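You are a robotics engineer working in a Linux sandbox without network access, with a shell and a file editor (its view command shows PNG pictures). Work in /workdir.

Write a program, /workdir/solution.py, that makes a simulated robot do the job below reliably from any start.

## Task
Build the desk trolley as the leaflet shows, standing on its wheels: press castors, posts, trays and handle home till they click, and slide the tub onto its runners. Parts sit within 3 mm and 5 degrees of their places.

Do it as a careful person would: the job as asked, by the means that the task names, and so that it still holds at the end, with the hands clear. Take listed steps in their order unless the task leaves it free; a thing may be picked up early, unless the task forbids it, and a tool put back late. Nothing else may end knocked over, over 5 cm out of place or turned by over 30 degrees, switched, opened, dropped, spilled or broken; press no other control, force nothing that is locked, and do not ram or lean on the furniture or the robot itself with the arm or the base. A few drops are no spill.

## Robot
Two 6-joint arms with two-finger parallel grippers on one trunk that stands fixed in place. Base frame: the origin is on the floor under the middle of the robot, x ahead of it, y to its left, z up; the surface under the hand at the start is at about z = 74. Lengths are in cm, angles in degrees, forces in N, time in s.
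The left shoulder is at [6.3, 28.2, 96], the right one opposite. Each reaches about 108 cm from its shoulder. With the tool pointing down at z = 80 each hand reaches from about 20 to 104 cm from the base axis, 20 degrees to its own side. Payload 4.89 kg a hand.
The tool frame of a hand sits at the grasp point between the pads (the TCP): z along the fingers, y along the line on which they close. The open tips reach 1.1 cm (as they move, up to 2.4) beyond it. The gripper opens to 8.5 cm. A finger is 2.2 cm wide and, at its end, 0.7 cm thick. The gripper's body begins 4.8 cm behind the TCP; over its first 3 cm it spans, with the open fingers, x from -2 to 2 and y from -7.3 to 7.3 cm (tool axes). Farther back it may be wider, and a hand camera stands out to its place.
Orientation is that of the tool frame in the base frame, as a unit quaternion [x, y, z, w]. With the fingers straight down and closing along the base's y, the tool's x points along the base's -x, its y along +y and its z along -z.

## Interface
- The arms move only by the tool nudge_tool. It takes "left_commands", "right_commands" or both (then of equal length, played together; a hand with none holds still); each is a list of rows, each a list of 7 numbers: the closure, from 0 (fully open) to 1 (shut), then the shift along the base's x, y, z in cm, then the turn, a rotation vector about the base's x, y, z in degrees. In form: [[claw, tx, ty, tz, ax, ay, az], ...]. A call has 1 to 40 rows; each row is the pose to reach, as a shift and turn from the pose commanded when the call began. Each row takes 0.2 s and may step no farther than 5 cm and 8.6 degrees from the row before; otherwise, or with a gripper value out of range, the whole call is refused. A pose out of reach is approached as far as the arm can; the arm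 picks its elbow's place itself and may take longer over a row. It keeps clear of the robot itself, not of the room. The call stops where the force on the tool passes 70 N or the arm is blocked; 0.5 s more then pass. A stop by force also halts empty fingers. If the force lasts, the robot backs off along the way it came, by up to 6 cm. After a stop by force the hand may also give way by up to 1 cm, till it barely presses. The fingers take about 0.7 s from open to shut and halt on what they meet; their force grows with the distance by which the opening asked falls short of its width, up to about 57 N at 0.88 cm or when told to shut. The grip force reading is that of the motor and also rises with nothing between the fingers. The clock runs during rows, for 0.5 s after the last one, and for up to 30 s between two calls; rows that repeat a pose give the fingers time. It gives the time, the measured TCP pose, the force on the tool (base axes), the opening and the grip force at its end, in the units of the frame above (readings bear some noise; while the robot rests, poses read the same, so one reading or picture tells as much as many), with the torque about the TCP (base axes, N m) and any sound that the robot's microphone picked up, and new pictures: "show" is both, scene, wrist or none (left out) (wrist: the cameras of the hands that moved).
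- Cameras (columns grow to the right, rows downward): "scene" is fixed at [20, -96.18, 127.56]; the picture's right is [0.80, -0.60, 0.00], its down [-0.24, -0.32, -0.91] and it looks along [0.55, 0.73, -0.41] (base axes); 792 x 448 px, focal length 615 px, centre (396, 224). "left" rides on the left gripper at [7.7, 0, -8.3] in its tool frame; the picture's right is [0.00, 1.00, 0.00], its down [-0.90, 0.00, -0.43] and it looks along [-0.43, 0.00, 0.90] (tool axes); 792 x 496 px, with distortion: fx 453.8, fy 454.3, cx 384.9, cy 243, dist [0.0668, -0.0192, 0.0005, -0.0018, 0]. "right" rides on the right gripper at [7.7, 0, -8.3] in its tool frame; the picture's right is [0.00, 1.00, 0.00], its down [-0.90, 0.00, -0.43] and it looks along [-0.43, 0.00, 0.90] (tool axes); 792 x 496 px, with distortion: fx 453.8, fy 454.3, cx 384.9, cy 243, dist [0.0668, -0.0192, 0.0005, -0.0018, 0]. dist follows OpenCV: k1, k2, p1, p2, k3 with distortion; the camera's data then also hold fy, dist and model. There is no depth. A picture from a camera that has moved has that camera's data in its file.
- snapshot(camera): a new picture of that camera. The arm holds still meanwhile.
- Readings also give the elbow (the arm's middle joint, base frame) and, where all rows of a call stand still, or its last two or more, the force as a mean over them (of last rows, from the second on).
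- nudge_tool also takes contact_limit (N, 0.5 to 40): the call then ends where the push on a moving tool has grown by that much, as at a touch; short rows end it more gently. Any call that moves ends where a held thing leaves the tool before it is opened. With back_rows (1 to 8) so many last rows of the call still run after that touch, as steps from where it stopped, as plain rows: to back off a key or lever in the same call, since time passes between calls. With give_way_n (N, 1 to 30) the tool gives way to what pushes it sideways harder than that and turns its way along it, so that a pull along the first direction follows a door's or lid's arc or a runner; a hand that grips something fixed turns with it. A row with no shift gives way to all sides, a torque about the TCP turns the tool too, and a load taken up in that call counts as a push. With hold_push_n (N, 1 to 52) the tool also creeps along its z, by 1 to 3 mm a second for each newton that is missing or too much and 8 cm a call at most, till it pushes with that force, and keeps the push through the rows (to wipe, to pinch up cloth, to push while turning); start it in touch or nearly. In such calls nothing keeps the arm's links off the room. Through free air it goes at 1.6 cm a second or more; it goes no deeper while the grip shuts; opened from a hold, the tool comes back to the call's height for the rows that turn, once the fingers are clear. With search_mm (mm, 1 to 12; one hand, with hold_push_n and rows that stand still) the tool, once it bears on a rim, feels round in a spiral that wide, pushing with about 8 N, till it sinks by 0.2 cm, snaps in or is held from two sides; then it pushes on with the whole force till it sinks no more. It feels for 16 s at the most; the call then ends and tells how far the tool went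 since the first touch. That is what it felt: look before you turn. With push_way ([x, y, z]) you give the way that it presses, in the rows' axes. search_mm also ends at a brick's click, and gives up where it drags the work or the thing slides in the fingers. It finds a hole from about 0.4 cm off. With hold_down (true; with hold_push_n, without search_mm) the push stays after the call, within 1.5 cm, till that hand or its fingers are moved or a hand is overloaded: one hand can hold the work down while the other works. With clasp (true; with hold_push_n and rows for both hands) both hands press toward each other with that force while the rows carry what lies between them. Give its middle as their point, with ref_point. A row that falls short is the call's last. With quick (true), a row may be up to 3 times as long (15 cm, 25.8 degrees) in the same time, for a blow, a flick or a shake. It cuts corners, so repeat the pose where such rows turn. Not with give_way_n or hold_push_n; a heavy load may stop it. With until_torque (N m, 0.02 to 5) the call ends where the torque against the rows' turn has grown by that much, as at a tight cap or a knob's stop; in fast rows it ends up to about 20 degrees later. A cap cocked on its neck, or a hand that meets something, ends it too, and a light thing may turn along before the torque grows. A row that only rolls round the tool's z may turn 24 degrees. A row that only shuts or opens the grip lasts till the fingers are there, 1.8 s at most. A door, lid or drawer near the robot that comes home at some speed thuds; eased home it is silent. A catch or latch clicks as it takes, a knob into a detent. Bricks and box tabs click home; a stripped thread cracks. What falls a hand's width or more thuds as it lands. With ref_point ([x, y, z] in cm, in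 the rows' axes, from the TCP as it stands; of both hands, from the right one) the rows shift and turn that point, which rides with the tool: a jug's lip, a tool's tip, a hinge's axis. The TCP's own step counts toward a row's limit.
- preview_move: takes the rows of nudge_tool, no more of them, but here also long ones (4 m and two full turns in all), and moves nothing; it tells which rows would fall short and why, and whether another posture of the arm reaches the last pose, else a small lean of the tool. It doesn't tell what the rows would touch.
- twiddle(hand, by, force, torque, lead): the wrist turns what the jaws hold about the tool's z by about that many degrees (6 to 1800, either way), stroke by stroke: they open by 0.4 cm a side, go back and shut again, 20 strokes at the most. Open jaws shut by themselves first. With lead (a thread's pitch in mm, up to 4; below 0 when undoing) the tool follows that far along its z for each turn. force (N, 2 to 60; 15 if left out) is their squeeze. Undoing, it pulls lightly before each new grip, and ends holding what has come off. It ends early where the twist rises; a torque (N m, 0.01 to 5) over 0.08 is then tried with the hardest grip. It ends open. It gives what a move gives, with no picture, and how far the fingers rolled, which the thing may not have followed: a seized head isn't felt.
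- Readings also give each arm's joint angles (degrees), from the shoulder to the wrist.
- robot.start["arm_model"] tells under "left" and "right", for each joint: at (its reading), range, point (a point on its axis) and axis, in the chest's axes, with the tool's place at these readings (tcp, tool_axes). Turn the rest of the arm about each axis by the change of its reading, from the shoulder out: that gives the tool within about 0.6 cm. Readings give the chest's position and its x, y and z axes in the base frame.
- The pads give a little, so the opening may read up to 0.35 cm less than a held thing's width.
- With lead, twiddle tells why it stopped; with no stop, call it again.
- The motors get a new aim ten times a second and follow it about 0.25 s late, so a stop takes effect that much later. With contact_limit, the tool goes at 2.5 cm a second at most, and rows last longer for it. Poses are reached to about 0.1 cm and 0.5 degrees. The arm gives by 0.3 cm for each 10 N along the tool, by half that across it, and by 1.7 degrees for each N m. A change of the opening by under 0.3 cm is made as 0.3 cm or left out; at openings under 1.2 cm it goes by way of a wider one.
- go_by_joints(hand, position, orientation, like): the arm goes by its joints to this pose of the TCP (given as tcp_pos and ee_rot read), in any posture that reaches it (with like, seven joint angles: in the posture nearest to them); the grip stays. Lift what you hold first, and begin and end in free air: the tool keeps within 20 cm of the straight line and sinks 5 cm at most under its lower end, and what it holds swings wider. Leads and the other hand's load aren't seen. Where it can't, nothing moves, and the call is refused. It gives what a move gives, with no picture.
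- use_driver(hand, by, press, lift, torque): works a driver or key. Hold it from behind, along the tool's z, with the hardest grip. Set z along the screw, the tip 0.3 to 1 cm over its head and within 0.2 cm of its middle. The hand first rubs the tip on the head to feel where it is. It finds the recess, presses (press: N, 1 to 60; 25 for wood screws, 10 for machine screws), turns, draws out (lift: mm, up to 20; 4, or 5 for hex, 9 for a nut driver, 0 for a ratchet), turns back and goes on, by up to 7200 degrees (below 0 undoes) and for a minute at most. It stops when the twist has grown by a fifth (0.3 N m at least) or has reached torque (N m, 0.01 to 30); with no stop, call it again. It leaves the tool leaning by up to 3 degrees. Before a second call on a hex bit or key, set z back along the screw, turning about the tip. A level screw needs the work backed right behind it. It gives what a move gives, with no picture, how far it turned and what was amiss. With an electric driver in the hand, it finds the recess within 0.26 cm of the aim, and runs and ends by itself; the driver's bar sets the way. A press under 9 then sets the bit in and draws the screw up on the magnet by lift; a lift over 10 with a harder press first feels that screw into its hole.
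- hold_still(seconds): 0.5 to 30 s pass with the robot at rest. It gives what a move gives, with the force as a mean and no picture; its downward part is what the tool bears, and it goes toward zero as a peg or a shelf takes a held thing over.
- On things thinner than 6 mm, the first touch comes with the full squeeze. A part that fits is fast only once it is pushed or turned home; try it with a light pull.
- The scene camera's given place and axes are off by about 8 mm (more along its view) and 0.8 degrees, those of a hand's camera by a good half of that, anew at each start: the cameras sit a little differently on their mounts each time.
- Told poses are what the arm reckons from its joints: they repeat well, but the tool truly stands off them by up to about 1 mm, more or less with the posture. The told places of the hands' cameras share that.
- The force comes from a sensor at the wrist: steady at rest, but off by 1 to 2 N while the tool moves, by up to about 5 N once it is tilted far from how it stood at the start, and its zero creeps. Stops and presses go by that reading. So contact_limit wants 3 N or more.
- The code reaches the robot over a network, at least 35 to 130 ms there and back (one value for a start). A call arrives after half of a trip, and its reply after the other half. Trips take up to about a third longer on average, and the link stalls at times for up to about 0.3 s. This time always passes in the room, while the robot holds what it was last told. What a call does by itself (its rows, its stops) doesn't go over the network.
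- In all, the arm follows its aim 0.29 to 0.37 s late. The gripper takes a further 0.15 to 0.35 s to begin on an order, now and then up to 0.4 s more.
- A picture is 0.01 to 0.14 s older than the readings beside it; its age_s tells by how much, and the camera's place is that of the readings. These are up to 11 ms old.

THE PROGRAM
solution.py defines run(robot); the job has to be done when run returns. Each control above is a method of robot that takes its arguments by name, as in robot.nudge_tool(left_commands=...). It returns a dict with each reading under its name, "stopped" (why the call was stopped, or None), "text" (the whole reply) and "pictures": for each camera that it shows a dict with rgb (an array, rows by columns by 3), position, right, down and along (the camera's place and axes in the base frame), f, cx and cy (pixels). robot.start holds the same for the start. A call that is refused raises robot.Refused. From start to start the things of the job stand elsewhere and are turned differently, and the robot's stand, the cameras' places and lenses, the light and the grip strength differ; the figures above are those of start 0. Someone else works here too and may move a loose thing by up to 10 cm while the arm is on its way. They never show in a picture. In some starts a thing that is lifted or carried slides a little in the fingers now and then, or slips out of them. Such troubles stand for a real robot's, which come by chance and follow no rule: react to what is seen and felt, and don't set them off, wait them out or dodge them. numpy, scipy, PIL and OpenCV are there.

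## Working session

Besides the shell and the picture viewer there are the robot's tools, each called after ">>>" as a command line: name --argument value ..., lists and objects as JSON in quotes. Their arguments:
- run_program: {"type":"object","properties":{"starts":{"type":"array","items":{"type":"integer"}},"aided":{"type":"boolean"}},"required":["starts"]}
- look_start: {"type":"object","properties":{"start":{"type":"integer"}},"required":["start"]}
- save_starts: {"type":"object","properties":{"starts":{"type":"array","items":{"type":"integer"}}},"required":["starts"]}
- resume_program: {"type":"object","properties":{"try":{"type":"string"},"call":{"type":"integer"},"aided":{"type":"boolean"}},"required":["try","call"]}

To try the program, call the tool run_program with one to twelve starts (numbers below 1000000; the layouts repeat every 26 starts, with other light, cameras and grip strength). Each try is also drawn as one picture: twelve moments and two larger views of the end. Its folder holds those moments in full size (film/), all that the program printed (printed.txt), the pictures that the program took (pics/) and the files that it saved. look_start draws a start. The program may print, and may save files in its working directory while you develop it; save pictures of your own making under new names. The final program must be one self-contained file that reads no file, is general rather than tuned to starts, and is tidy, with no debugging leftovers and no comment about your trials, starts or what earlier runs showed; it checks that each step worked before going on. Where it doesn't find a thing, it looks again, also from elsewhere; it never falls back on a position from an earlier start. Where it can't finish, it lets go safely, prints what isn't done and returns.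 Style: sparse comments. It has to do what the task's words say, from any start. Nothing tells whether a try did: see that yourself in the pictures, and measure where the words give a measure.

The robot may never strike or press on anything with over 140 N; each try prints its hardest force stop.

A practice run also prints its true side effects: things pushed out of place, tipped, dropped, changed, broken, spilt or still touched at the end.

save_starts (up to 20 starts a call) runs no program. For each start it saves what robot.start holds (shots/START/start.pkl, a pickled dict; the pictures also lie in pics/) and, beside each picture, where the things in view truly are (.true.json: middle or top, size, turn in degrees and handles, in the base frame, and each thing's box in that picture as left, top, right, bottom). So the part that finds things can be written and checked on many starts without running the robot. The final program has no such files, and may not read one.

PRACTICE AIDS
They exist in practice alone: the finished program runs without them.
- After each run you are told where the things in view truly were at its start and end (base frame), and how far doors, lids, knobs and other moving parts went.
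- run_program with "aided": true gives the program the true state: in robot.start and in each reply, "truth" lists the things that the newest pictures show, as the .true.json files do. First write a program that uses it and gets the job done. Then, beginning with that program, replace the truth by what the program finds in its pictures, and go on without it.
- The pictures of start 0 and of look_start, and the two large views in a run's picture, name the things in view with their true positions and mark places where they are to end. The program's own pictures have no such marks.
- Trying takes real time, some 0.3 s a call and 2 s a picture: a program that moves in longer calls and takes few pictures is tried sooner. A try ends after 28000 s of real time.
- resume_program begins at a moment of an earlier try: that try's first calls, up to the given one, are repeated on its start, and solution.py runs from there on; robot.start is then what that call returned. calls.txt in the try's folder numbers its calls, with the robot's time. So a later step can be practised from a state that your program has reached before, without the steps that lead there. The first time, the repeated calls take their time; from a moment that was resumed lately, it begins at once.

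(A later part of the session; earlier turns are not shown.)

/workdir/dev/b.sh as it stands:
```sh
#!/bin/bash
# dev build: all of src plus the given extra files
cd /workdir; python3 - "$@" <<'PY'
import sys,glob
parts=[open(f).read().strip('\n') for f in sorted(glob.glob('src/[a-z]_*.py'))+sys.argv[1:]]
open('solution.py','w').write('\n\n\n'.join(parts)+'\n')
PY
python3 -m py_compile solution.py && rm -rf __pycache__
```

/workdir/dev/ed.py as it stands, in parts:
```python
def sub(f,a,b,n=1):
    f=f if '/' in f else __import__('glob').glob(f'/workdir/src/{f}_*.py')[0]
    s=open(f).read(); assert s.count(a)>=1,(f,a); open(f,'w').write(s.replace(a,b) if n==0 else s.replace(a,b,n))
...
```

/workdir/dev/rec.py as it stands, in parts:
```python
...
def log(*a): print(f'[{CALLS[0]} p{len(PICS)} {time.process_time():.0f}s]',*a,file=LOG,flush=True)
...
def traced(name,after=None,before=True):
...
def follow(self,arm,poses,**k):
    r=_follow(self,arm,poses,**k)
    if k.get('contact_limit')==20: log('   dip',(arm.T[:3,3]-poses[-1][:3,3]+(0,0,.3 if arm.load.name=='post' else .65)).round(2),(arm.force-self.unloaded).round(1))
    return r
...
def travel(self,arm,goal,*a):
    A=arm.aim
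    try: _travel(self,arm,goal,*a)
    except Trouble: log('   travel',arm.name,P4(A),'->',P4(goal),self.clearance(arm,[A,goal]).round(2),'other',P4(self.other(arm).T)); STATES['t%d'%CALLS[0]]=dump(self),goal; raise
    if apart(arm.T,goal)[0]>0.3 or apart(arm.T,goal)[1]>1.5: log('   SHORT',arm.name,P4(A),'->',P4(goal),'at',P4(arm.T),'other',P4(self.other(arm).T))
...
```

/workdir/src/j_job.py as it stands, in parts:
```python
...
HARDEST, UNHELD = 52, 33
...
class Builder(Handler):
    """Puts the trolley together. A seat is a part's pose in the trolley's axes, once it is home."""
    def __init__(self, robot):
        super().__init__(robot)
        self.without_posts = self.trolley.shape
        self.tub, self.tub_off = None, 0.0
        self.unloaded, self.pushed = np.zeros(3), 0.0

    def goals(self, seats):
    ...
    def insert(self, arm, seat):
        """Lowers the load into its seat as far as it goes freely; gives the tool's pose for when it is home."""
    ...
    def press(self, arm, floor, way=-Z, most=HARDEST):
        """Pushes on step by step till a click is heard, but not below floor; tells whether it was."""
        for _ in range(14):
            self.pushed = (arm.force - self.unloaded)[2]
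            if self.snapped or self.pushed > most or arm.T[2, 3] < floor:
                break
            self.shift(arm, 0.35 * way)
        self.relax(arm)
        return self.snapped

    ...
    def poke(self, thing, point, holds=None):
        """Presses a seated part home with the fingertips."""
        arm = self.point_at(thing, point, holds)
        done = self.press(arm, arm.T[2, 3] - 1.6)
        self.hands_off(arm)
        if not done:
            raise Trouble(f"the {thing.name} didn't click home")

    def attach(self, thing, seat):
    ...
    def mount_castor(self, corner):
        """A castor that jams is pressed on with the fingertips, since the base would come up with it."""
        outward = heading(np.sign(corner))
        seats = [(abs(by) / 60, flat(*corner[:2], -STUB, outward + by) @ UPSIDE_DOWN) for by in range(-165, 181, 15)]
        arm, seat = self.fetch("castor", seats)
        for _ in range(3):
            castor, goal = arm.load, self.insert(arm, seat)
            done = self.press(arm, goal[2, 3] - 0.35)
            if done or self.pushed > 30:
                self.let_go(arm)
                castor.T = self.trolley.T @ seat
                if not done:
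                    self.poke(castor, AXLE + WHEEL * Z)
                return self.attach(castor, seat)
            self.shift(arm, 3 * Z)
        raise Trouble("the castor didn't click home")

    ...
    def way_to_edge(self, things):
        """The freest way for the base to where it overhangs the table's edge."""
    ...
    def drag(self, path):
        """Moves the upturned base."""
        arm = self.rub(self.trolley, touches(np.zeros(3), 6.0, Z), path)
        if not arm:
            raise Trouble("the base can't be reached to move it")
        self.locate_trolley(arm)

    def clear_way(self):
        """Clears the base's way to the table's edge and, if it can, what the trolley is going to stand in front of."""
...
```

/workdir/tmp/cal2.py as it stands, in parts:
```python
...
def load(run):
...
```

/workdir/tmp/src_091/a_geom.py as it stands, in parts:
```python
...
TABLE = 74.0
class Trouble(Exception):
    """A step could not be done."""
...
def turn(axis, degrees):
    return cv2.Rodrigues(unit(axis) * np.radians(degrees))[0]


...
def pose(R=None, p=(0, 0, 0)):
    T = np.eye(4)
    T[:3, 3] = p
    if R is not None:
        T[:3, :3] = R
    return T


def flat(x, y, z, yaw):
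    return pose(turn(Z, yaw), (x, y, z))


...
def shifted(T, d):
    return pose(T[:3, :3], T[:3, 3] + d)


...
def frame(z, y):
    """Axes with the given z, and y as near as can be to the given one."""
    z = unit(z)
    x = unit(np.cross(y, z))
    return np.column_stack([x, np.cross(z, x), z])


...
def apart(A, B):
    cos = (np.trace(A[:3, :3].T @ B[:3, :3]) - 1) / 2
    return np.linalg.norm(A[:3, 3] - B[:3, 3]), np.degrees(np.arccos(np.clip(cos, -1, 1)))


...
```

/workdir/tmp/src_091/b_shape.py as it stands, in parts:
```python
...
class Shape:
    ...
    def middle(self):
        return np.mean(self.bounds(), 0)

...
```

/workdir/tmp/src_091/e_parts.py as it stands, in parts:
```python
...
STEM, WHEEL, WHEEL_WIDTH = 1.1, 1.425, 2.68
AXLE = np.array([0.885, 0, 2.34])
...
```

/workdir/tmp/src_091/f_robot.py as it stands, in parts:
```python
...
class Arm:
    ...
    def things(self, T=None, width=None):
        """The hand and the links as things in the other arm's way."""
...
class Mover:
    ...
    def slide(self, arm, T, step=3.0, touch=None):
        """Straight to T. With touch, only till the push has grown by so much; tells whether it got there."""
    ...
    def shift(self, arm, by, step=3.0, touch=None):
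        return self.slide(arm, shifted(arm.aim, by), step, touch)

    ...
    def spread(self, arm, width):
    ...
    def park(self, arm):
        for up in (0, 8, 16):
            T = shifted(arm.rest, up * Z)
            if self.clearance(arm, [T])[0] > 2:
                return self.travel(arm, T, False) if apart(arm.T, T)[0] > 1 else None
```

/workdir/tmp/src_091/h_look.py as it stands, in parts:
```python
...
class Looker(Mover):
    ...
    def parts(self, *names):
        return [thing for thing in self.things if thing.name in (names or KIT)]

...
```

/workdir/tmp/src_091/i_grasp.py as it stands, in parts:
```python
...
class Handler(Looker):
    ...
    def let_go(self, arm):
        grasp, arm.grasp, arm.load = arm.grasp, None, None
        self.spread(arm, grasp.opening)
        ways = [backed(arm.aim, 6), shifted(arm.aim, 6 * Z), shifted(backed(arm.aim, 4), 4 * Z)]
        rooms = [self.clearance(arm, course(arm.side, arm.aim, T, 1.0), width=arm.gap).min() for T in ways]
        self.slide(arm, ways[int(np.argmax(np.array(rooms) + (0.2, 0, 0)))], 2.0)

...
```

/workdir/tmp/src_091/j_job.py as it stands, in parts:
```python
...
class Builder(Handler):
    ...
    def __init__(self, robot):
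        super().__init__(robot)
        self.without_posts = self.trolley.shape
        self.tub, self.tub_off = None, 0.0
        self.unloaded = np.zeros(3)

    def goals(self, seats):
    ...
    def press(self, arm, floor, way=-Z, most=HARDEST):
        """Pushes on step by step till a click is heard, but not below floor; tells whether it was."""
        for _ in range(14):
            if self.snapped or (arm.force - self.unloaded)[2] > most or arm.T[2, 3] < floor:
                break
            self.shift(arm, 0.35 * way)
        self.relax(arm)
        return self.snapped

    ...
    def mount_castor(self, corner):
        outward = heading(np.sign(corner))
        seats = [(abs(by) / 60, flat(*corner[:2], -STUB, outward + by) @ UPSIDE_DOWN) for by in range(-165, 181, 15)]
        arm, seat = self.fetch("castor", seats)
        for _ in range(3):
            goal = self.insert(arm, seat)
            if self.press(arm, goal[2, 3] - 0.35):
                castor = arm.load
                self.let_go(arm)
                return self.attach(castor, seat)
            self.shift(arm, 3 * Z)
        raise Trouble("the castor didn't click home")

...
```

>>> resume_program --try "091_start15" --call 348

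```text
start 15: the program ran to its end; ended at 1282 s after 325 calls; force stops 0; side effects: none; picture: runs/093_start15/film.png
truly, at the start (base frame, cm): desk trolley base middle [81.5, -11.5, 75.3], turned -90.0 degrees; small hanging tub middle [70.2, -52.6, 75.8], turned -83.0 degrees; small castor middle [93.1, -15.8, 74.7], turned -114.0 degrees; small castor middle [91.1, -25.5, 74.7], turned 54.0 degrees; small castor middle [65.5, -9.8, 74.7], turned 95.0 degrees; small castor middle [69.1, -21.6, 74.6], turned -69.0 degrees; short post middle [66.1, 33.6, 79.5], turned -78.0 degrees; short post middle [67.2, 28.7, 79.5], turned -78.0 degrees; short post middle [68.2, 23.8, 79.5], turned -78.0 degrees; short post middle [69.3, 18.9, 79.5], turned -78.0 degrees; desk trolley shelf middle [96.5, 29.2, 75.3], turned 53.0 degrees; desk trolley top middle [91.8, -49.9, 75.8], turned -16.0 degrees; small push handle middle [63.8, 5.1, 75.7], turned -163.0 degrees; short post middle [71.4, 34.7, 79.5], turned -78.0 degrees; short post middle [72.4, 29.8, 79.5], turned -78.0 degrees; short post middle [73.5, 24.9, 79.5], turned -78.0 degrees
truly, at the end (base frame, cm): desk trolley base middle [75.9, 6.2, 76.1], turned -168.0 degrees; small hanging tub middle [70.2, -52.6, 75.8], turned -83.0 degrees; small castor middle [86.2, 2.5, 77.6], turned -27.0 degrees; small castor middle [68.2, -1.1, 79.0], turned -130.0 degrees; small castor middle [83.9, 13.7, 77.6], turned 65.0 degrees; short post middle [66.1, 33.6, 79.5], turned -78.0 degrees; short post middle [67.2, 28.7, 79.5], turned -78.0 degrees; short post middle [68.2, 23.8, 79.5], turned -78.0 degrees; short post middle [69.3, 18.9, 79.5], turned -78.0 degrees; desk trolley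 shelf middle [96.5, 29.2, 75.3], turned 53.0 degrees; desk trolley top middle [91.8, -49.9, 75.8], turned -16.0 degrees; small push handle middle [66.2, 6.7, 75.8], turned -173.0 degrees; short post middle [71.4, 34.7, 79.5], turned -78.0 degrees; short post middle [72.4, 29.8, 79.5], turned -78.0 degrees; short post middle [73.5, 24.9, 79.5], turned -78.0 degrees; short post middle [74.5, 20.0, 79.5], turned -78.0 degrees
truly, parts that move: small castor wheel turns from 0 (shut) to 360 (open) degrees: -22.2 at the start, -22.2 to 75.1 on the way, -22.1 at the end; small castor hood turns from 0 (shut) to 360 (open) degrees: 141.4 at the start, 141.4 to 143 on the way, 143 at the end
the handle is not where it was
the base is hemmed in
the base can't be turned over
the handle is in the way
the handle is in the way
the base is hemmed in
the base is hemmed in
Not done: 8 x post, 1 x shelf, 1 x top, 1 x handle, 1 x tub
```

```bash
cd /workdir/runs; cut -c1-210 093_start15/log.txt | head -50; cd ../tmp; python3 pv.py 093_start15 0 1 2 3 4 5 -c 3 -s 0.66
```

```text
[348 p0 1s] == step 5 wall 132
[348 p0 1s] turn_over
[348 p0 1s] clear_way
[348 p0 1s] clear_away handle(67.83 10.59 77.09 y-174.5 t141.3) lane(59.40 -5.24 74.00 y0.0 t0.0)
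[350 p0 1s]    SHORT left (67.39 10.16 88.31 y135.1 t125.8) -> (66.92 10.38 88.60 y-178.3 t169.6) at (66.34 11.22 92.39 y-178.2 t170.1) other (78.47 -1.44 88.73 y133.4 t145.5)
[355 p3 3s] !! examine the handle is not where it was pics [2, 1, 0] scores [0.29]
[355 p3 3s] recover
[359 p3 3s]    SHORT right (78.85 -0.08 86.71 y133.5 t145.8) -> (70.49 -10.43 107.05 y-166.8 t163.6) at (70.18 -11.77 109.13 y-166.7 t163.2) other (46.03 45.97 104.02 y170.3 t170.0)
[383 p15 16s]    take_stock -> base(75.79 7.89 77.56 y10.7 t175.3) shelf(96.60 29.18 74.02 y52.9 t0.1) top(91.89 -49.90 75.13 y-15.9 t0.0) tub(70.28 -52.66 74.03 y97.4 t0.1) handle(67.82 8.61 76.42 y-168.3 t132
[383 p15 16s] turn_over
[383 p15 16s] free_base
[383 p15 16s] carry_base  
[383 p15 17s] drag 
[383 p15 17s] rub base(75.79 7.89 77.56 y10.7 t175.3)  
[391 p16 17s]    approach -> left base(75.72 7.85 77.49 y10.7 t175.3) G(w6.0 o6.0 c0.00) tool (75.92 7.92 79.98 y10.6 t175.4) pics [15] scores [0.9]
[394 p16 17s]    bear_on -> (75.94 7.91 79.50 y10.6 t175.3) [-3.2  1.2 12.1]
[399 p17 20s]    locate_trolley -> base(75.89 6.12 77.54 y9.1 t175.1) pics [16] scores [0.49]
[399 p17 20s] free_base
[399 p17 20s] carry_base  
[399 p17 21s] !! free_base the base is hemmed in pics [16] scores [0.49]
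[399 p17 21s] recover
[426 p29 32s]    take_stock -> base(75.86 6.11 77.56 y9.2 t175.1) shelf(96.60 29.17 74.00 y52.9 t0.1) top(91.89 -49.89 75.12 y-15.8 t0.0) tub(70.27 -52.65 74.05 y97.4 t0.0) handle(67.84 8.45 76.42 y-169.3 t132.
[426 p29 32s] turn_over
[426 p29 32s] free_base
[426 p29 32s] carry_base  
[426 p29 33s] drag 
[426 p29 33s] rub base(75.86 6.11 77.56 y9.2 t175.1)  
[434 p30 34s]    approach -> right base(75.85 6.12 77.53 y9.2 t175.1) G(w6.0 o6.0 c0.00) tool (76.09 6.15 80.09 y174.3 t175.1) pics [29] scores [0.91]
[437 p30 34s]    bear_on -> (76.09 6.14 79.37 y174.3 t175.1) [-2.4 -0.5  7.9]
[442 p31 36s]    locate_trolley -> base(76.77 4.75 77.54 y-172.0 t175.1) pics [30] scores [0.48]
[442 p31 36s] free_base
[442 p31 36s] carry_base  
[442 p31 37s] drag 
[442 p31 37s] rub base(76.77 4.75 77.54 y-172.0 t175.1)  
[450 p32 38s]    approach -> left base(76.77 4.78 77.53 y-172.1 t175.2) G(w6.0 o6.0 c0.00) tool (77.05 4.81 80.05 y-141.9 t175.1) pics [31] scores [0.89]
[453 p32 38s]    bear_on -> (77.07 4.79 79.48 y-142.0 t175.1) [-2.9  0.5  9.5]
[459 p33 40s]    locate_trolley -> base(75.39 3.34 77.54 y7.5 t175.2) pics [32] scores [0.52]
[459 p33 40s] free_base
[459 p33 41s] carry_base  
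[459 p33 42s] drag 
[459 p33 42s] rub base(75.39 3.34 77.54 y7.5 t175.2)  
[466 p34 42s]    approach -> left base(75.37 3.37 77.51 y7.5 t175.2) G(w6.0 o6.0 c0.00) tool (75.58 3.38 79.94 y-112.3 t175.2) pics [33] scores [0.91]
[468 p34 42s]    bear_on -> (75.64 3.38 79.49 y-112.3 t175.1) [-2.   1.   7.1]
[474 p35 44s]    locate_trolley -> base(76.61 4.51 77.55 y7.7 t175.1) pics [34] scores [0.49]
[474 p35 44s] free_base
[474 p35 45s] carry_base  
[474 p35 46s] drag 
[474 p35 46s] rub base(76.61 4.51 77.55 y7.7 t175.1)  
[481 p36 46s]    approach -> left base(76.55 4.51 77.52 y7.8 t175.1) G(w6.0 o6.0 c0.00) tool (76.81 4.56 79.99 y-52.3 t175.0) pics [35] scores [0.87]
[484 p36 46s]    bear_on -> (76.81 4.54 79.50 y-52.3 t175.0) [-2.7  1.2  9.9]
```

```bash
cd /workdir; cat > dev/twist.py <<'E'
# practice only: leaves the castors half pressed, and turns the base before the flip
MAXSTEP=5
_press=Builder.press
def press(self,arm,floor,way=-Z,most=HARDEST):
    if arm.load and arm.load.name=='castor':
        r=_press(self,arm,floor,way,5); self.pushed=40; return r
    return _press(self,arm,floor,way,most)
Builder.press=press
_to=Builder.turn_over; N=[0]
def turn_over(self):
    N[0]+=1
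    if N[0]>1: return _to(self)
    self.clear_way(); self.drag(self.way_to_edge(self.things[1:])[1])
    c=self.trolley.middle; theta=[30,45,60,75,90][int(abs(self.parts('tub')[0].middle[1])*10)%5]; log('THETA',theta)
    arm=self.right; self.park(self.left); self.spread(arm,0.2)
    T=pose(frame(-Z,X),(c[0]-8.6,c[1]-6,TABLE+2.9)); pivot=c+(0,8,0)
    T=min((T,T@flat(0,0,0,180)),key=lambda T:apart(T,arm.rest)[1])
    self.travel(arm,shifted(T,9*Z)); self.slide(arm,T); T=shifted(T,1.0*X)
    self.follow(arm,[pose(turn(Z,a)@T[:3,:3],pivot+turn(Z,a)@(T[:3,3]-pivot)) for a in np.arange(0,theta+1,2.5)])
    self.shift(arm,-1.5*(turn(Z,theta)@X)); self.shift(arm,14*Z)
    raise Trouble('go')
Builder.turn_over=turn_over
traced('carry_anyhow')
E
dev/b.sh dev/rec.py dev/twist.py
```

```text
(no output)
```

>>> run_program --starts '[0,2,4,6,8,10]' --aided true

```text
start 0: the program ran to its end; ended at 851 s after 483 calls; force stops 1, the hardest at 89 N; side effects: none; picture: runs/094_start0/film.png
truly, at the start (base frame, cm): desk trolley base middle [81.5, -11.5, 75.3], turned -90.0 degrees; small hanging tub middle [68.2, -46.8, 75.8], turned -91.0 degrees; small castor middle [65.5, -22.8, 74.7], turned -5.0 degrees; small castor middle [68.9, -17.8, 74.7], turned -5.0 degrees; small castor middle [84.4, -33.4, 74.7], turned 143.0 degrees; small castor middle [63.6, -16.3, 74.7], turned -46.0 degrees; short post middle [64.3, 33.3, 79.5], turned -92.0 degrees; short post middle [64.1, 28.3, 79.5], turned -92.0 degrees; short post middle [63.9, 23.3, 79.5], turned -92.0 degrees; short post middle [63.7, 18.3, 79.5], turned -92.0 degrees; desk trolley shelf middle [92.6, 27.0, 75.3], turned -26.0 degrees; desk trolley top middle [93.9, -50.8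, 75.8], turned 162.0 degrees; small push handle middle [74.6, 7.1, 78.3], turned -94.0 degrees; short post middle [69.7, 33.1, 79.5], turned -92.0 degrees; short post middle [69.5, 28.1, 79.5], turned -92.0 degrees; short post middle [69.3, 23.1, 79.5], turned -92.0 degrees
truly, at the end (base frame, cm): desk trolley base middle [78.6, -10.4, 80.4], turned 90.0 degrees; small hanging tub middle [68.2, -46.8, 75.8], turned -91.0 degrees; small castor middle [72.9, -19.6, 78.2], turned -141.0 degrees; small castor middle [84.3, -19.6, 78.2], turned -38.0 degrees; small castor middle [72.9, -1.2, 78.2], turned 141.0 degrees; short post middle [64.3, 33.3, 79.5], turned -92.0 degrees; short post middle [64.1, 28.3, 79.5], turned -92.0 degrees; short post middle [63.9, 23.3, 79.5], turned -92.0 degrees; short post middle [63.7, 18.3, 79.5], turned -92.0 degrees; desk trolley shelf middle [92.6, 27.0, 75.3], turned -26.0 degrees; desk trolley top middle [93.9, -50.8, 75.8], turned 162.0 degrees; small push handle middle [74.6, 7.1, 78.3], turned -94.0 degrees; short post middle [69.7, 33.1, 79.5], turned -92.0 degrees; short post middle [69.5, 28.1, 79.5], turned -92.0 degrees; short post middle [69.3, 23.1, 79.5], turned -92.0 degrees; short post middle [69.1, 18.1, 79.5], turned -92.0 degrees
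the castor is not where it was
the castor or the trolley is not where it was
go

start 2: the program ran to its end; ended at 855 s after 491 calls; force stops 1, the hardest at 93 N; side effects: none; picture: runs/094_start2/film.png
truly, at the start (base frame, cm): desk trolley base middle [86.5, -21.5, 75.3], turned -90.0 degrees; small hanging tub middle [73.9, -60.9, 75.8], turned 111.0 degrees; small castor middle [85.5, -45.8, 74.7], turned 86.0 degrees; small castor middle [72.9, -15.9, 74.7], turned -122.0 degrees; small castor middle [68.6, -31.7, 74.7], turned 49.0 degrees; short post middle [70.9, 20.6, 79.5], turned -95.0 degrees; short post middle [70.4, 15.6, 79.5], turned -95.0 degrees; short post middle [70.0, 10.7, 79.5], turned -95.0 degrees; short post middle [69.5, 5.7, 79.5], turned -95.0 degrees; desk trolley shelf middle [93.0, 21.5, 75.3], turned -101.0 degrees; desk trolley top middle [95.1, -52.9, 75.8], turned 90.0 degrees; small push handle middle [79.9, -4.2, 76.0], turned 110.0 degrees; short post middle [76.2, 20.1, 79.5], turned -95.0 degrees; short post middle [75.8, 15.2, 79.5], turned -95.0 degrees; short post middle [75.4, 10.2, 79.5], turned -95.0 degrees; short post middle [74.9, 5.2, 79.5], turned -95.0 degrees
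truly, at the end (base frame, cm): desk trolley base middle [83.7, -20.8, 80.4], turned 90.0 degrees; small hanging tub middle [73.9, -60.9, 75.8], turned 111.0 degrees; small castor middle [77.9, -30.0, 78.2], turned -142.0 degrees; small castor middle [78.0, -11.6, 78.2], turned 127.0 degrees; short post middle [70.9, 20.6, 79.5], turned -95.0 degrees; short post middle [70.4, 15.6, 79.5], turned -95.0 degrees; short post middle [70.0, 10.7, 79.5], turned -95.0 degrees; short post middle [69.5, 5.7, 79.5], turned -95.0 degrees; desk trolley shelf middle [93.0, 21.5, 75.3], turned -101.0 degrees; desk trolley top middle [95.1, -52.9, 75.8], turned 90.0 degrees; small push handle middle [87.6, 3.2, 74.9], turned 33.0 degrees; short post middle [76.2, 20.1, 79.5], turned -95.0 degrees; short post middle [75.8, 15.2, 79.5], turned -95.0 degrees; short post middle [75.4, 10.2, 79.5], turned -95.0 degrees; short post middle [74.9, 5.2, 79.5], turned -95.0 degrees; small castor hood middle [89.7, -29.4, 76.2], turned to -110.3 degrees (shut 0.0, open 360.0)
truly, parts that move: small castor wheel turns from 0 (shut) to 360 (open) degrees: 48.7 at the start, 16.7 to 3023.8 on the way, 3023.8 at the end; small castor hood turns from 0 (shut) to 360 (open) degrees: 89.7 at the start, -110.5 to 89.7 on the way, -110.3 at the end
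the castor or the trolley is not where it was
go

start 4: the program ran to its end; ended at 684 s after 386 calls; force stops 1, the hardest at 90 N; side effects: none; picture: runs/094_start4/film.png
truly, at the start (base frame, cm): desk trolley base middle [76.5, -1.5, 75.3], turned -90.0 degrees; small hanging tub middle [69.4, -39.2, 75.8], turned 93.0 degrees; small castor middle [58.8, 4.9, 74.7], turned -106.0 degrees; small castor middle [76.0, -18.6, 74.7], turned 54.0 degrees; small castor middle [91.6, -7.5, 74.7], turned 40.0 degrees; small castor middle [58.3, -4.7, 74.7], turned 152.0 degrees; short post middle [59.6, 39.0, 79.5], turned -87.0 degrees; short post middle [59.8, 34.0, 79.5], turned -87.0 degrees; short post middle [60.1, 29.0, 79.5], turned -87.0 degrees; short post middle [60.3, 24.0, 79.5], turned -87.0 degrees; desk trolley shelf middle [84.4, 31.8, 75.3], turned 38.0 degrees; desk trolley top middle [86.9, -33.7, 75.8], turned -92.0 degrees; small push handle middle [66.5, 13.5, 78.3], turned -90.0 degrees; short post middle [65.0, 39.2, 79.5], turned -87.0 degrees; short post middle [65.2, 34.2, 79.5], turned -87.0 degrees; short post middle [65.5, 29.2, 79.5], turned -87.0 degrees
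truly, at the end (base frame, cm): desk trolley base middle [73.3, -1.6, 80.4], turned 90.0 degrees; small hanging tub middle [69.4, -39.2, 75.8], turned 93.0 degrees; short post middle [59.6, 39.0, 79.5], turned -87.0 degrees; short post middle [59.8, 34.0, 79.5], turned -87.0 degrees; short post middle [60.1, 29.0, 79.5], turned -87.0 degrees; short post middle [60.3, 24.0, 79.5], turned -87.0 degrees; desk trolley shelf middle [84.4, 31.8, 75.3], turned 38.0 degrees; desk trolley top middle [86.9, -33.7, 75.8], turned -92.0 degrees; small push handle middle [66.5, 13.5, 78.3], turned -90.0 degrees; short post middle [65.0, 39.2, 79.5], turned -87.0 degrees; short post middle [65.2, 34.2, 79.5], turned -87.0 degrees; short post middle [65.5, 29.2, 79.5], turned -87.0 degrees; short post middle [65.7, 24.3, 79.5], turned -87.0 degrees; small castor hood middle [79.4, 8.2, 76.2], turned to -10.7 degrees (shut 0.0, open 360.0); small castor wheel middle [79.5, 8.4, 75.5], turned to 71.5 degrees (shut 0.0, open 360.0); small castor hood middle [67.6, 8.4, 76.2], turned to 40.5 degrees (shut 0.0, open 360.0)
truly, parts that move: small castor hood turns from 0 (shut) to 360 (open) degrees: -10.7 at the start, -10.7 to -10.7 on the way, -10.7 at the end; small castor wheel turns from 0 (shut) to 360 (open) degrees: 71.5 at the start, 71.5 to 71.5 on the way, 71.5 at the end; small castor hood turns from 0 (shut) to 360 (open) degrees: 40.5 at the start, 40.5 to 40.5 on the way, 40.5 at the end
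go

start 6: the program ran to its end; ended at 841 s after 397 calls; force stops 0; side effects: none; picture: runs/094_start6/film.png
truly, at the start (base frame, cm): desk trolley base middle [86.5, -6.5, 75.3], turned -90.0 degrees; small hanging tub middle [80.6, -48.2, 75.8], turned -99.0 degrees; small castor middle [88.3, -32.4, 74.7], turned 53.0 degrees; small castor middle [67.8, 2.0, 74.7], turned -177.0 degrees; small castor middle [70.3, -39.5, 74.7], turned -81.0 degrees; short post middle [71.2, 33.1, 79.5], turned -85.0 degrees; short post middle [71.6, 28.1, 79.5], turned -85.0 degrees; short post middle [72.0, 23.1, 79.5], turned -85.0 degrees; short post middle [72.4, 18.1, 79.5], turned -85.0 degrees; desk trolley shelf middle [96.4, 29.3, 75.3], turned -27.0 degrees; desk trolley top middle [101.1, -42.4, 75.8], turned -68.0 degrees; small push handle middle [67.0, -8.3, 75.7], turned 176.0 degrees; short post middle [76.6, 33.5, 79.5], turned -85.0 degrees; short post middle [77.0, 28.5, 79.5], turned -85.0 degrees; short post middle [77.4, 23.6, 79.5], turned -85.0 degrees; short post middle [77.8, 18.6, 79.5], turned -85.0 degrees
truly, at the end (base frame, cm): desk trolley base middle [88.0, -4.5, 75.3], turned -93.0 degrees; small hanging tub middle [80.6, -48.2, 75.8], turned -99.0 degrees; small castor middle [94.1, 4.4, 77.6], turned 48.0 degrees; small castor middle [93.3, -14.0, 77.5], turned -48.0 degrees; small castor middle [73.3, 2.5, 74.6], turned 101.0 degrees; short post middle [71.2, 33.1, 79.5], turned -85.0 degrees; short post middle [71.6, 28.1, 79.5], turned -85.0 degrees; short post middle [72.0, 23.1, 79.5], turned -85.0 degrees; short post middle [72.4, 18.1, 79.5], turned -85.0 degrees; desk trolley shelf middle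 [96.4, 29.3, 75.3], turned -27.0 degrees; desk trolley top middle [101.1, -42.4, 75.8], turned -68.0 degrees; small push handle middle [67.0, -8.3, 75.7], turned 176.0 degrees; short post middle [76.6, 33.5, 79.5], turned -85.0 degrees; short post middle [77.0, 28.5, 79.5], turned -85.0 degrees; short post middle [77.4, 23.6, 79.5], turned -85.0 degrees; short post middle [77.8, 18.6, 79.5], turned -85.0 degrees
truly, parts that move: small castor wheel turns from 0 (shut) to 360 (open) degrees: -0.4 at the start, -1 to 32.4 on the way, 32.4 at the end
the castor didn't click home
the castor is not where it was
the castor is not where it was
the castor is not where it was
the castor didn't come to its place
the castor is not where it was
the castor is not where it was
Not done: 3 x castor, 8 x post, 1 x shelf, 1 x top, 1 x handle, 1 x tub

start 8: the program ran to its end; ended at 883 s after 484 calls; force stops 1, the hardest at 70 N; side effects: none; picture: runs/094_start8/film.png
truly, at the start (base frame, cm): desk trolley base middle [86.5, -21.5, 75.3], turned -90.0 degrees; small hanging tub middle [77.9, -65.5, 75.8], turned 176.0 degrees; small castor middle [89.5, -37.1, 74.7], turned -84.0 degrees; small castor middle [67.9, -28.6, 74.7], turned -6.0 degrees; small castor middle [83.2, -34.7, 74.7], turned 160.0 degrees; small castor middle [76.2, -55.3, 74.7], turned -146.0 degrees; short post middle [70.1, 17.5, 79.5], turned -92.0 degrees; short post middle [69.9, 12.5, 79.5], turned -92.0 degrees; short post middle [69.8, 7.5, 79.5], turned -92.0 degrees; short post middle [69.6, 2.5, 79.5], turned -92.0 degrees; desk trolley shelf middle [97.9, 17.9, 75.3], turned 7.0 degrees; desk trolley top middle [101.6, -54.4, 75.8], turned -14.0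 degrees; small push handle middle [78.1, -6.0, 78.3], turned -89.0 degrees; short post middle [75.5, 17.3, 79.5], turned -92.0 degrees; short post middle [75.3, 12.3, 79.5], turned -92.0 degrees; short post middle [75.1, 7.3, 79.5], turned -92.0 degrees
truly, at the end (base frame, cm): desk trolley base middle [83.6, -19.4, 80.4], turned 90.0 degrees; small hanging tub middle [77.8, -65.6, 75.8], turned 176.0 degrees; small castor middle [77.8, -10.2, 78.2], turned 133.0 degrees; small castor middle [77.9, -28.6, 78.2], turned -131.0 degrees; short post middle [70.1, 17.5, 79.5], turned -92.0 degrees; short post middle [69.9, 12.5, 79.5], turned -92.0 degrees; short post middle [69.8, 7.5, 79.5], turned -92.0 degrees; short post middle [69.6, 2.5, 79.5], turned -92.0 degrees; desk trolley shelf middle [97.9, 17.9, 75.3], turned 7.0 degrees; desk trolley top middle [101.6, -54.4, 75.8], turned -14.0 degrees; small push handle middle [77.6, 27.2, 74.9], turned -89.0 degrees; short post middle [75.5, 17.3, 79.5], turned -92.0 degrees; short post middle [75.3, 12.3, 79.5], turned -92.0 degrees; short post middle [75.2, 7.3, 79.5], turned -92.0 degrees; short post middle [75.0, 2.3, 79.5], turned -92.0 degrees; small castor hood middle [89.8, -29.0, 76.2], turned to 7.1 degrees (shut 0.0, open 360.0)
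truly, parts that move: small castor hood turns from 0 (shut) to 360 (open) degrees: -42.7 at the start, -42.7 to 9.3 on the way, 7.1 at the end
the base is not where it was
go

start 10: the program ran to its end; ended at 972 s after 473 calls; force stops 0; side effects: none; picture: runs/094_start10/film.png
truly, at the start (base frame, cm): desk trolley base middle [86.5, -6.5, 75.3], turned -90.0 degrees; small hanging tub middle [81.7, -48.5, 75.8], turned -90.0 degrees; small castor middle [87.4, -25.9, 74.7], turned -66.0 degrees; small castor middle [69.5, -3.3, 74.7], turned -34.0 degrees; small castor middle [90.9, -21.0, 74.6], turned 65.0 degrees; short post middle [71.1, 39.0, 79.5], turned -98.0 degrees; short post middle [70.3, 34.0, 79.5], turned -98.0 degrees; short post middle [69.6, 29.1, 79.5], turned -98.0 degrees; short post middle [68.9, 24.1, 79.5], turned -98.0 degrees; desk trolley shelf middle [101.3, 36.0, 75.3], turned -42.0 degrees; desk trolley top middle [107.9, -40.6, 75.8], turned -175.0 degrees; small push handle middle [87.7, 10.2, 78.3], turned -106.0 degrees; short post middle [76.4, 38.2, 79.5], turned -98.0 degrees; short post middle [75.7, 33.2, 79.5], turned -98.0 degrees; short post middle [75.0, 28.3, 79.5], turned -98.0 degrees; short post middle [74.3, 23.4, 79.5], turned -98.0 degrees
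truly, at the end (base frame, cm): desk trolley base middle [93.4, -5.8, 75.3], turned -63.0 degrees; small hanging tub middle [81.7, -48.5, 75.8], turned -90.0 degrees; small castor middle [96.2, -25.4, 74.6], turned -157.0 degrees; small castor middle [77.5, -12.3, 74.6], turned 41.0 degrees; small castor middle [102.6, -11.4, 77.6], turned -64.0 degrees; small castor middle [87.4, -27.5, 74.6], turned 24.0 degrees; short post middle [71.1, 39.0, 79.5], turned -98.0 degrees; short post middle [70.3, 34.0, 79.5], turned -98.0 degrees; short post middle [69.6, 29.1, 79.5], turned -98.0 degrees; short post middle [68.9, 24.1, 79.5], turned -98.0 degrees; desk trolley shelf middle [101.3, 36.0, 75.3], turned -42.0 degrees; desk trolley top middle [107.9, -40.6, 75.8], turned -175.0 degrees; small push handle middle [87.7, 10.2, 78.3], turned -106.0 degrees; short post middle [76.4, 38.2, 79.5], turned -98.0 degrees; short post middle [75.7, 33.2, 79.5], turned -98.0 degrees; short post middle [75.0, 28.3, 79.5], turned -98.0 degrees
truly, parts that move: small castor wheel turns from 0 (shut) to 360 (open) degrees: -1 at the start, -210.5 to 247.9 on the way, 2.1 at the end; small castor hood turns from 0 (shut) to 360 (open) degrees: 0 at the start, -30.7 to 17.1 on the way, -0.7 at the end; small castor wheel turns from 0 (shut) to 360 (open) degrees: -1 at the start, -1 to -1 on the way, -1 at the end; small castor wheel turns from 0 (shut) to 360 (open) degrees: 0.6 at the start, 0.6 to 0.6 on the way, 0.6 at the end
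the castor didn't click home
the castor didn't come to its place
the castor is not where it was
there is no free way for the arm
the castor didn't come to its place
there is no free way for the arm
there is no free way for the arm
Not done: 4 x castor, 8 x post, 1 x shelf, 1 x top, 1 x handle, 1 x tub
```

```bash
cd /workdir/runs; for s in 0 2 4 6 8 10; do echo "--- $s"; grep -E -A4 '\] poke' 094_start$s/log.txt | grep -E 'relax|!!|force' | cut -c1-130 | head -6;  grep -E 'THETA|force|carry_anyhow' 094_start$s/log.txt | cut -c1-150;  grep -A60 THETA 094_start$s/log.txt | grep -E 'take_stock|approach|find_in_hand|set_down|locate_tr|!!' | cut -c1-160; done
```

```text
--- 0
[109 p33 36s]    relax (88.03 -21.32 84.09 y134.5 t178.9) [-3.9 -2.2 43.4] True
[164 p40 42s]    relax (75.42 -21.25 84.05 y44.6 t178.8) [-3.4  4.2 42.1] True
[261 p63 59s]    relax (87.76 -1.84 83.15 y-136.4 t171.1) [ 0.7 -1.  29.3] True
[386 p91 76s]    relax (78.49 -0.27 84.10 y-44.6 t178.9) [-2.8 -0.4 48.7] True
[405 p93 77s] THETA 75
[409 p93 77s]    STOP row 7 (right hand): the force o [55.55, -16.34, 76.81] [-4.2, 0.9, 0.7]
[438 p105 81s]    take_stock -> base(63.56 -10.43 76.67 y91.1 t180.0) shelf(92.53 26.93 74.00 y154.0 t0.0) top(93.82 -50.81 75.15 y162.1 t0.1) tub(68.14 -46.83 
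[446 p106 82s]    approach -> left base(63.65 -10.40 76.58 y90.9 t179.9) G(w2.5 o4.6 c0.20) tool (56.59 -10.46 75.29 y-89.4 t89.7) pics [105] scores [0.78]
[456 p107 83s]    find_in_hand -> (71.32 -10.34 88.85 y-90.0 t0.1) was base(71.38 -10.36 89.01 y-89.7 t0.3) pics [106] scores [0.9]
[456 p107 83s] set_down left (71.40 -10.43 79.08 y-90.0 t0.0)
[465 p108 83s]    locate_trolley -> base(71.38 -10.49 79.05 y-89.9 t0.1) pics [107] scores [0.85]
[472 p109 83s]    approach -> left base(71.37 -10.58 79.14 y-89.9 t0.5) G(w0.6 o3.0 c0.29) tool (64.88 -10.38 82.66 y-90.0 t175.0) pics [108] scores [0.79]
[475 p109 83s] set_down left (78.40 -10.49 79.08 y-90.0 t0.0)
[483 p110 83s]    locate_trolley -> base(78.48 -10.38 79.06 y-90.0 t0.1) pics [109] scores [0.84]
--- 2
[110 p32 33s]    relax (93.07 -31.32 84.06 y134.7 t178.9) [-4.9 -1.8 46.2] True
[164 p39 39s]    relax (80.36 -31.25 84.06 y46.9 t179.5) [-1.1  1.2 26.5] True
[222 p46 44s]    relax (92.89 -11.76 83.13 y-132.9 t171.0) [ 0.1 -1.2 21.9] True
[368 p78 68s]    relax (82.48 -9.72 84.02 y-45.2 t179.1) [-5.8 -4.5 42.2] True
[412 p84 71s] THETA 90
[416 p84 71s]    STOP row 7 (right hand): the force o [60.64, -25.91, 76.91] [-7.1, -0.5, 1.3]
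[445 p96 75s]    take_stock -> base(68.98 -20.74 76.64 y90.7 t180.0) shelf(92.99 21.51 74.04 y78.7 t0.0) top(95.13 -52.96 75.13 y89.9 t0.1) tub(73.94 -60.95 74.
[453 p97 76s]    approach -> left base(69.06 -20.64 76.71 y90.7 t179.8) G(w2.5 o4.6 c0.20) tool (62.04 -20.74 75.41 y-89.5 t89.6) pics [96] scores [0.88]
[463 p98 77s]    find_in_hand -> (76.62 -20.74 88.94 y-90.5 t0.7) was base(76.67 -20.73 89.13 y-90.0 t0.2) pics [97] scores [0.91]
[463 p98 77s] set_down left (76.60 -20.74 79.08 y-90.0 t0.0)
[472 p99 77s]    locate_trolley -> base(76.53 -20.79 79.14 y-90.5 t0.0) pics [98] scores [0.86]
[480 p100 77s]    approach -> right base(76.54 -20.79 79.13 y-90.4 t0.3) G(w0.6 o3.0 c0.29) tool (83.07 -20.65 82.63 y-90.1 t174.5) pics [99] scores [0.77]
[483 p100 77s] set_down right (83.60 -20.79 79.08 y-90.0 t0.0)
[491 p101 78s]    locate_trolley -> base(83.64 -20.81 79.12 y-90.1 t0.0) pics [100] scores [0.89]
--- 4
[113 p33 31s]    relax (83.04 -11.18 84.05 y134.7 t179.1) [-4.5 -2.4 50.6] True
[172 p40 35s]    relax (82.94 8.19 84.12 y-135.1 t178.7) [-4.5  1.6 50.6] True
[227 p47 38s]    relax (70.36 -11.36 84.13 y44.5 t178.9) [-2.7  2.5 32.4] True
[286 p54 42s]    relax (70.34 8.04 84.12 y-44.2 t178.9) [-3.  -3.1 47.2] True
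[305 p56 43s] THETA 45
[310 p56 43s]    STOP row 8 (right hand): the force o [50.56, -8.04, 76.96] [-2.6, 2.4, 1.9]
[339 p68 48s]    take_stock -> base(58.80 -1.70 76.70 y90.0 t179.9) shelf(84.27 31.86 74.04 y37.7 t0.0) top(86.86 -33.61 75.11 y-92.3 t0.0) tub(69.39 -39.15 74.
[347 p69 49s]    approach -> left base(58.90 -1.69 76.63 y90.2 t179.8) G(w2.5 o4.6 c0.20) tool (51.93 -1.73 75.30 y-89.7 t90.3) pics [68] scores [0.86]
[357 p70 49s]    find_in_hand -> (66.14 -1.45 88.97 y-89.6 t0.6) was base(66.23 -1.63 89.02 y-89.8 t0.2) pics [69] scores [0.9]
[357 p70 49s] set_down left (66.20 -1.70 79.08 y-90.0 t0.0)
[366 p71 55s]    locate_trolley -> base(66.16 -1.59 79.12 y-90.0 t0.0) pics [70] scores [0.85]
[373 p72 55s]    approach -> left base(66.17 -1.65 79.18 y-89.9 t0.3) G(w0.6 o3.0 c0.29) tool (72.70 -1.42 82.67 y-90.0 t175.1) pics [71] scores [0.8]
[376 p72 55s] set_down left (73.20 -1.59 79.08 y-90.0 t0.0)
[386 p73 59s]    locate_trolley -> base(73.23 -1.58 79.14 y-90.1 t0.1) pics [72] scores [0.9]
--- 6
[111 p33 31s]    relax (93.00 -16.91 83.92 y-104.1 t171.9) [ 1.5 -5.7 24. ] True
[165 p40 35s]    relax (92.44 3.29 82.88 y179.7 t164.2) [-0.2 -0.3  1.9] False
[167 p40 35s] !! poke the castor didn't click home pics [39] scores [0.83]
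--- 8
[110 p32 31s]    relax (93.09 -31.42 84.05 y135.1 t178.9) [-5.6 -3.5 44.3] True
[169 p39 37s]    relax (80.75 -31.07 84.03 y45.0 t179.5) [-3.9  8.3 42.8] True
[227 p46 43s]    STOP row 1 (right hand): the force o [92.82, -11.79, 83.08] [1.3, -0.5, -0.6]
[227 p46 43s]    relax (92.85 -11.78 83.01 y-134.3 t171.2) [ 1.  -0.8 -0.9] True
[343 p74 68s]    relax (85.68 -9.83 84.06 y-45.0 t179.3) [-3.5 -3.6 43.2] True
[227 p46 43s]    STOP row 1 (right hand): the force o [92.82, -11.79, 83.08] [1.3, -0.5, -0.6]
[386 p80 71s] THETA 45
[436 p94 80s] carry_anyhow
[421 p92 79s]    take_stock -> base(78.13 -17.47 76.59 y119.7 t180.0) shelf(97.92 17.97 74.01 y7.1 t0.1) top(101.72 -54.34 75.12 y-14.3 t0.0) tub(77.95 -65.61 7
[428 p93 80s]    approach -> right base(78.17 -17.48 76.62 y119.7 t180.0) G(w6.0 o6.0 c0.00) tool (78.09 -17.45 79.15 y119.6 t180.0) pics [92] scores [0.92]
[436 p94 80s]    locate_trolley -> base(67.88 -19.42 76.69 y119.7 t179.8) pics [93] scores [0.9]
[446 p95 82s]    approach -> left base(67.96 -19.33 76.73 y120.0 t179.5) G(w2.5 o4.6 c0.80) tool (61.67 -21.86 75.42 y-95.8 t90.0) pics [94] scores [0.81]
[455 p96 82s]    find_in_hand -> (75.57 -19.25 88.99 y-119.4 t1.1) was base(75.58 -19.40 89.10 y-119.8 t0.2) pics [95] scores [0.91]
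[455 p96 82s] set_down left (75.60 -19.42 79.08 y-120.0 t0.0)
[465 p97 82s]    locate_trolley -> base(75.68 -19.32 79.12 y-119.4 t0.1) pics [96] scores [0.84]
[473 p98 83s]    approach -> right base(75.67 -19.31 79.06 y-119.3 t0.2) G(w0.6 o3.0 c0.29) tool (81.45 -22.43 82.57 y-119.0 t174.8) pics [97] scores [0.78]
[476 p98 83s] set_down right (83.60 -19.32 79.08 y-90.0 t0.0)
[484 p99 83s]    locate_trolley -> base(83.57 -19.37 79.08 y-89.7 t0.2) pics [98] scores [0.89]
--- 10
[107 p33 33s]    relax (92.62 -16.27 82.96 y-161.9 t172.1) [-1.8  2.1  7.6] False
[109 p33 33s] !! poke the castor didn't click home pics [32] scores [0.82]
```

```bash
cd /workdir; PYTHONPATH=dev python3 - <<'E'
from ed import *
sub('j','''        self.unloaded, self.pushed = np.zeros(3), 0.0
''','''        self.unloaded = np.zeros(3)
''')
sub('j','''            self.pushed = (arm.force - self.unloaded)[2]
            if self.snapped or self.pushed > most or arm.T[2, 3] < floor:
''','''            if self.snapped or (arm.force - self.unloaded)[2] > most or arm.T[2, 3] < floor:
''')
sub('j','''        """A castor that jams is pressed on with the fingertips, since the base would come up with it."""
''','')
sub('j','''            castor, goal = arm.load, self.insert(arm, seat)
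            done = self.press(arm, goal[2, 3] - 0.35)
            if done or self.pushed > 30:
                self.let_go(arm)
                castor.T = self.trolley.T @ seat
                if not done:
                    self.poke(castor, AXLE + WHEEL * Z)
                return self.attach(castor, seat)
''','''            goal = self.insert(arm, seat)
            if self.press(arm, goal[2, 3] - 0.35):
                castor = arm.load
                self.let_go(arm)
                return self.attach(castor, seat)
''')
E
diff tmp/src_091/j_job.py src/j_job.py | grep -c '^[<>]'; cd runs; for s in 6 10; do echo "--- $s"; grep -A48 '!! poke' 094_start$s/log.txt | sed -E 's/shelf\(.*handle\([^)]*\)//' | cut -c1-250 | grep -v -E 'close ->|mount_castor|\] recover' | head -32; done
```

```text
20
--- 6
[167 p40 35s] !! poke the castor didn't click home pics [39] scores [0.83]
[195 p52 57s]    take_stock -> base(87.99 -6.07 76.64 y87.4 t179.9)  castor(100.69 -0.42 74.88 y-178.5 t49.5) castor(70.49 -39.76 75.06 y-78.1 t50.7) castor(94.65 4.95 75.73 y-109.4 t4.3) 3 8
[201 p55 69s] !! examine the castor is not where it was pics [53, 52, 54] scores [0.26]
[227 p67 90s]    take_stock -> base(88.04 -5.03 76.63 y87.4 t179.9)  castor(100.71 -0.53 74.85 y-176.0 t48.7) castor(70.43 -39.79 75.04 y-87.9 t52.2) castor(93.56 3.83 76.07 y43.2 t3.0) 3 8
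[233 p70 101s] !! examine the castor is not where it was pics [68, 67, 69] scores [0.33]
[259 p82 119s]    take_stock -> base(88.05 -4.52 76.60 y87.5 t179.8)  castor(100.69 -0.42 74.84 y-178.9 t48.9) castor(70.44 -39.80 74.91 y-85.2 t54.5) castor(94.26 5.52 77.76 y-24.5 t56.1) 3 8
[265 p85 130s] !! examine the castor is not where it was pics [83, 82, 84] scores [0.38]
[291 p97 153s]    take_stock -> base(88.05 -4.52 76.64 y87.5 t179.9)  castor(100.69 -0.45 74.84 y-178.3 t48.8) castor(70.44 -39.77 74.99 y-86.6 t53.0) castor(94.17 3.63 76.02 y55.9 t4.7) 3 8
[298 p100 156s]    examine -> castor(70.40 -39.73 74.98 y-81.7 t52.0) pics [99, 97, 98] scores [0.72]
[306 p101 156s]    approach -> right castor(70.43 -39.83 74.91 y-80.8 t51.9) G(w2.7 o4.2 c-0.00) tool (70.84 -42.03 76.98 y99.1 t171.7) pics [100] scores [0.73]
[317 p103 157s]    measure -> castor(94.11 4.34 81.21 y42.5 t0.5) base(88.06 -4.52 76.56 y87.4 t179.9) hold [1.86 0.02 3.08] swing -30.0 pics [101, 102] scores [0.58, 0.76]
[318 p103 157s]    STOP row 2 (right hand): touch; the  [94.49, 4.65, 84.67] [-0.2, 0.1, 3.0]
[318 p103 157s] !! insert the castor didn't come to its place pics [101, 102] scores [0.58, 0.76]
[324 p106 157s] put_aside right
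[324 p106 158s] set_down right (76.99 0.38 74.98 y129.2 t51.9)
[328 p106 158s]    STOP row 7 (right hand): touch; the  [75.13, 2.67, 78.77] [-0.8, 0.1, 2.6]
[328 p106 158s]    relax (75.11 2.74 78.80 y-51.4 t153.3) [-0.9  0.3  1.7] False
[358 p118 179s]    take_stock -> base(88.05 -4.52 76.62 y87.5 t179.9)  castor(100.68 -0.39 74.87 y-179.5 t49.2) castor(72.98 2.40 74.79 y100.8 t67.3) castor(94.93 5.16 75.81 y-125.6 t2.6) 3 8
[364 p121 188s] !! examine the castor is not where it was pics [119, 120, 118] scores [0.35]
[390 p133 208s]    take_stock -> base(88.06 -4.50 76.62 y87.5 t179.8)  castor(100.69 -0.47 74.80 y-176.5 t48.7) castor(72.97 2.37 74.81 y100.6 t67.3) castor(94.97 5.35 75.49 y-90.9 t3.3) 3 8
[396 p136 218s] !! examine the castor is not where it was pics [133, 134, 135] scores [0.24]
[396 p136 218s] !! persist giving up pics [133, 134, 135] scores [0.24]
[397 p136 218s] end
--- 10
[109 p33 33s] !! poke the castor didn't click home pics [32] scores [0.82]
[137 p45 50s]    take_stock -> base(87.95 -7.05 76.60 y91.2 t180.0)  castor(87.48 -26.13 75.01 y-67.4 t50.8) castor(98.93 -28.49 74.91 y150.0 t48.5) castor(90.76 -22.43 74.86 y56.5 t67.3) castor(94.15 -17.92 75.32 y96.4 t7.6) 3 8
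[145 p48 53s]    examine -> castor(87.50 -26.15 74.94 y-66.3 t50.6) pics [47, 45, 46] scores [0.72]
[153 p49 53s]    approach -> right castor(87.54 -26.15 74.95 y-66.5 t50.6) G(w2.7 o4.2 c-0.00) tool (88.56 -28.36 77.11 y113.3 t176.9) pics [48] scores [0.74]
[162 p51 55s]    measure -> castor(93.84 -16.08 81.21 y-57.7 t0.8) base(87.95 -8.19 76.63 y91.2 t179.9) hold [1.86 0.02 3.07] swing -2.4 pics [49, 50] scores [0.72, 0.78]
[163 p51 55s]    STOP row 2 (right hand): touch; the  [94.15, -16.85, 84.43] [0.2, 1.2, 1.3]
[163 p51 55s] !! insert the castor didn't come to its place pics [49, 50] scores [0.72, 0.78]
[169 p54 55s] put_aside right
[169 p54 56s] set_down right (86.23 -27.57 74.99 y-51.5 t50.6)
[173 p54 56s]    STOP row 7 (right hand): touch; the  [88.07, -30.02, 78.85] [0.2, -1.5, 0.2]
[173 p54 56s]    relax (88.03 -29.97 78.93 y126.9 t153.7) [-0.1 -1.8 -0.4] False
[204 p66 77s]    take_stock -> base(88.64 -9.75 76.61 y85.7 t179.9)  castor(88.22 -30.83 75.06 y-72.3 t52.4) castor(98.90 -28.57 74.95 y150.3 t48.9) castor(90.93 -23.44 74.85 y69.6 t66.7) castor(93.40 -20.17 77.72 y32.3 t55.1) 3 8
[211 p69 85s] !! examine the castor is not where it was pics [67, 66, 68] scores [0.22]
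[236 p81 108s]    take_stock -> base(88.67 -9.74 76.58 y85.7 t179.9)  castor(88.24 -30.84 75.02 y-70.0 t50.7) castor(98.90 -28.58 74.95 y149.8 t49.8) castor(90.95 -23.48 74.77 y68.4 t66.7) castor(93.68 -20.10 76.01 y45.9 t9.2) 3 8
[243 p84 119s]    examine -> castor(98.98 -28.58 75.04 y150.2 t52.1) pics [81, 83] scores [0.64]
[250 p85 119s]    approach -> right castor(98.95 -28.56 74.99 y150.2 t52.0) G(w2.7 o4.2 c-0.00) tool (96.54 -27.31 76.93 y-28.8 t164.2) pics [84] scores [0.79]
[254 p85 129s]    travel right (96.52 -27.28 80.98 y-28.8 t164.0) -> (93.88 -19.59 84.74 y130.7 t154.9) [3.   0.07] other (45.95 45.99 103.98 y170.1 t169.9)
[254 p85 129s] !! insert there is no free way for the arm pics [84] scores [0.79]
[260 p88 129s] put_aside right
[260 p88 130s] set_down right (99.78 -27.95 74.98 y150.2 t52.0)
[262 p88 130s]    STOP row 7 (right hand): touch; the  [97.15, -26.66, 78.83] [0.8, 2.6, 1.6]
[262 p88 130s]    relax (97.11 -26.61 78.91 y-28.7 t153.1) [0.5 2.3 1. ] False
[293 p100 152s]    take_stock -> base(88.64 -9.75 76.58 y85.7 t179.9)  castor(88.25 -30.84 75.01 y-72.1 t50.7) castor(96.01 -24.90 74.86 y-156.1 t64.1) castor(90.96 -23.46 74.81 y69.3 t66.8) castor(93.49 -19.27 77.54 y-47.4 t49.9) 3 8
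[300 p103 157s]    examine -> castor(88.25 -30.80 75.03 y-70.3 t52.9) pics [102, 100, 101] scores [0.71]
[308 p104 157s]    approach -> right castor(88.25 -30.81 75.03 y-70.8 t52.8) G(w2.7 o4.2 c-0.00) tool (89.26 -33.65 76.77 y109.2 t151.0) pics [103] scores [0.74]
[318 p106 159s]    measure -> castor(93.71 -19.43 81.13 y-50.2 t0.2) base(88.65 -9.77 76.57 y85.7 t179.8) hold [1.71 0.02 3.17] swing -32.9 pics [104, 105] scores [0.54, 0.83]
[319 p106 159s]    STOP row 1 (right hand): touch; the  [93.84, -19.62, 84.61] [0.1, 2.0, 3.2]
[319 p106 159s] !! insert the castor didn't come to its place pics [104, 105] scores [0.54, 0.83]
[325 p109 159s] put_aside right
[325 p109 159s] set_down right (90.28 -30.43 74.97 y-85.8 t52.8)
[329 p109 160s]    STOP row 6 (right hand): touch; the  [90.56, -33.45, 78.9] [1.3, 0.2, 0.9]
[329 p109 160s]    relax (90.52 -33.40 78.98 y94.2 t152.1) [ 1.  -0.1  0.3] False
```

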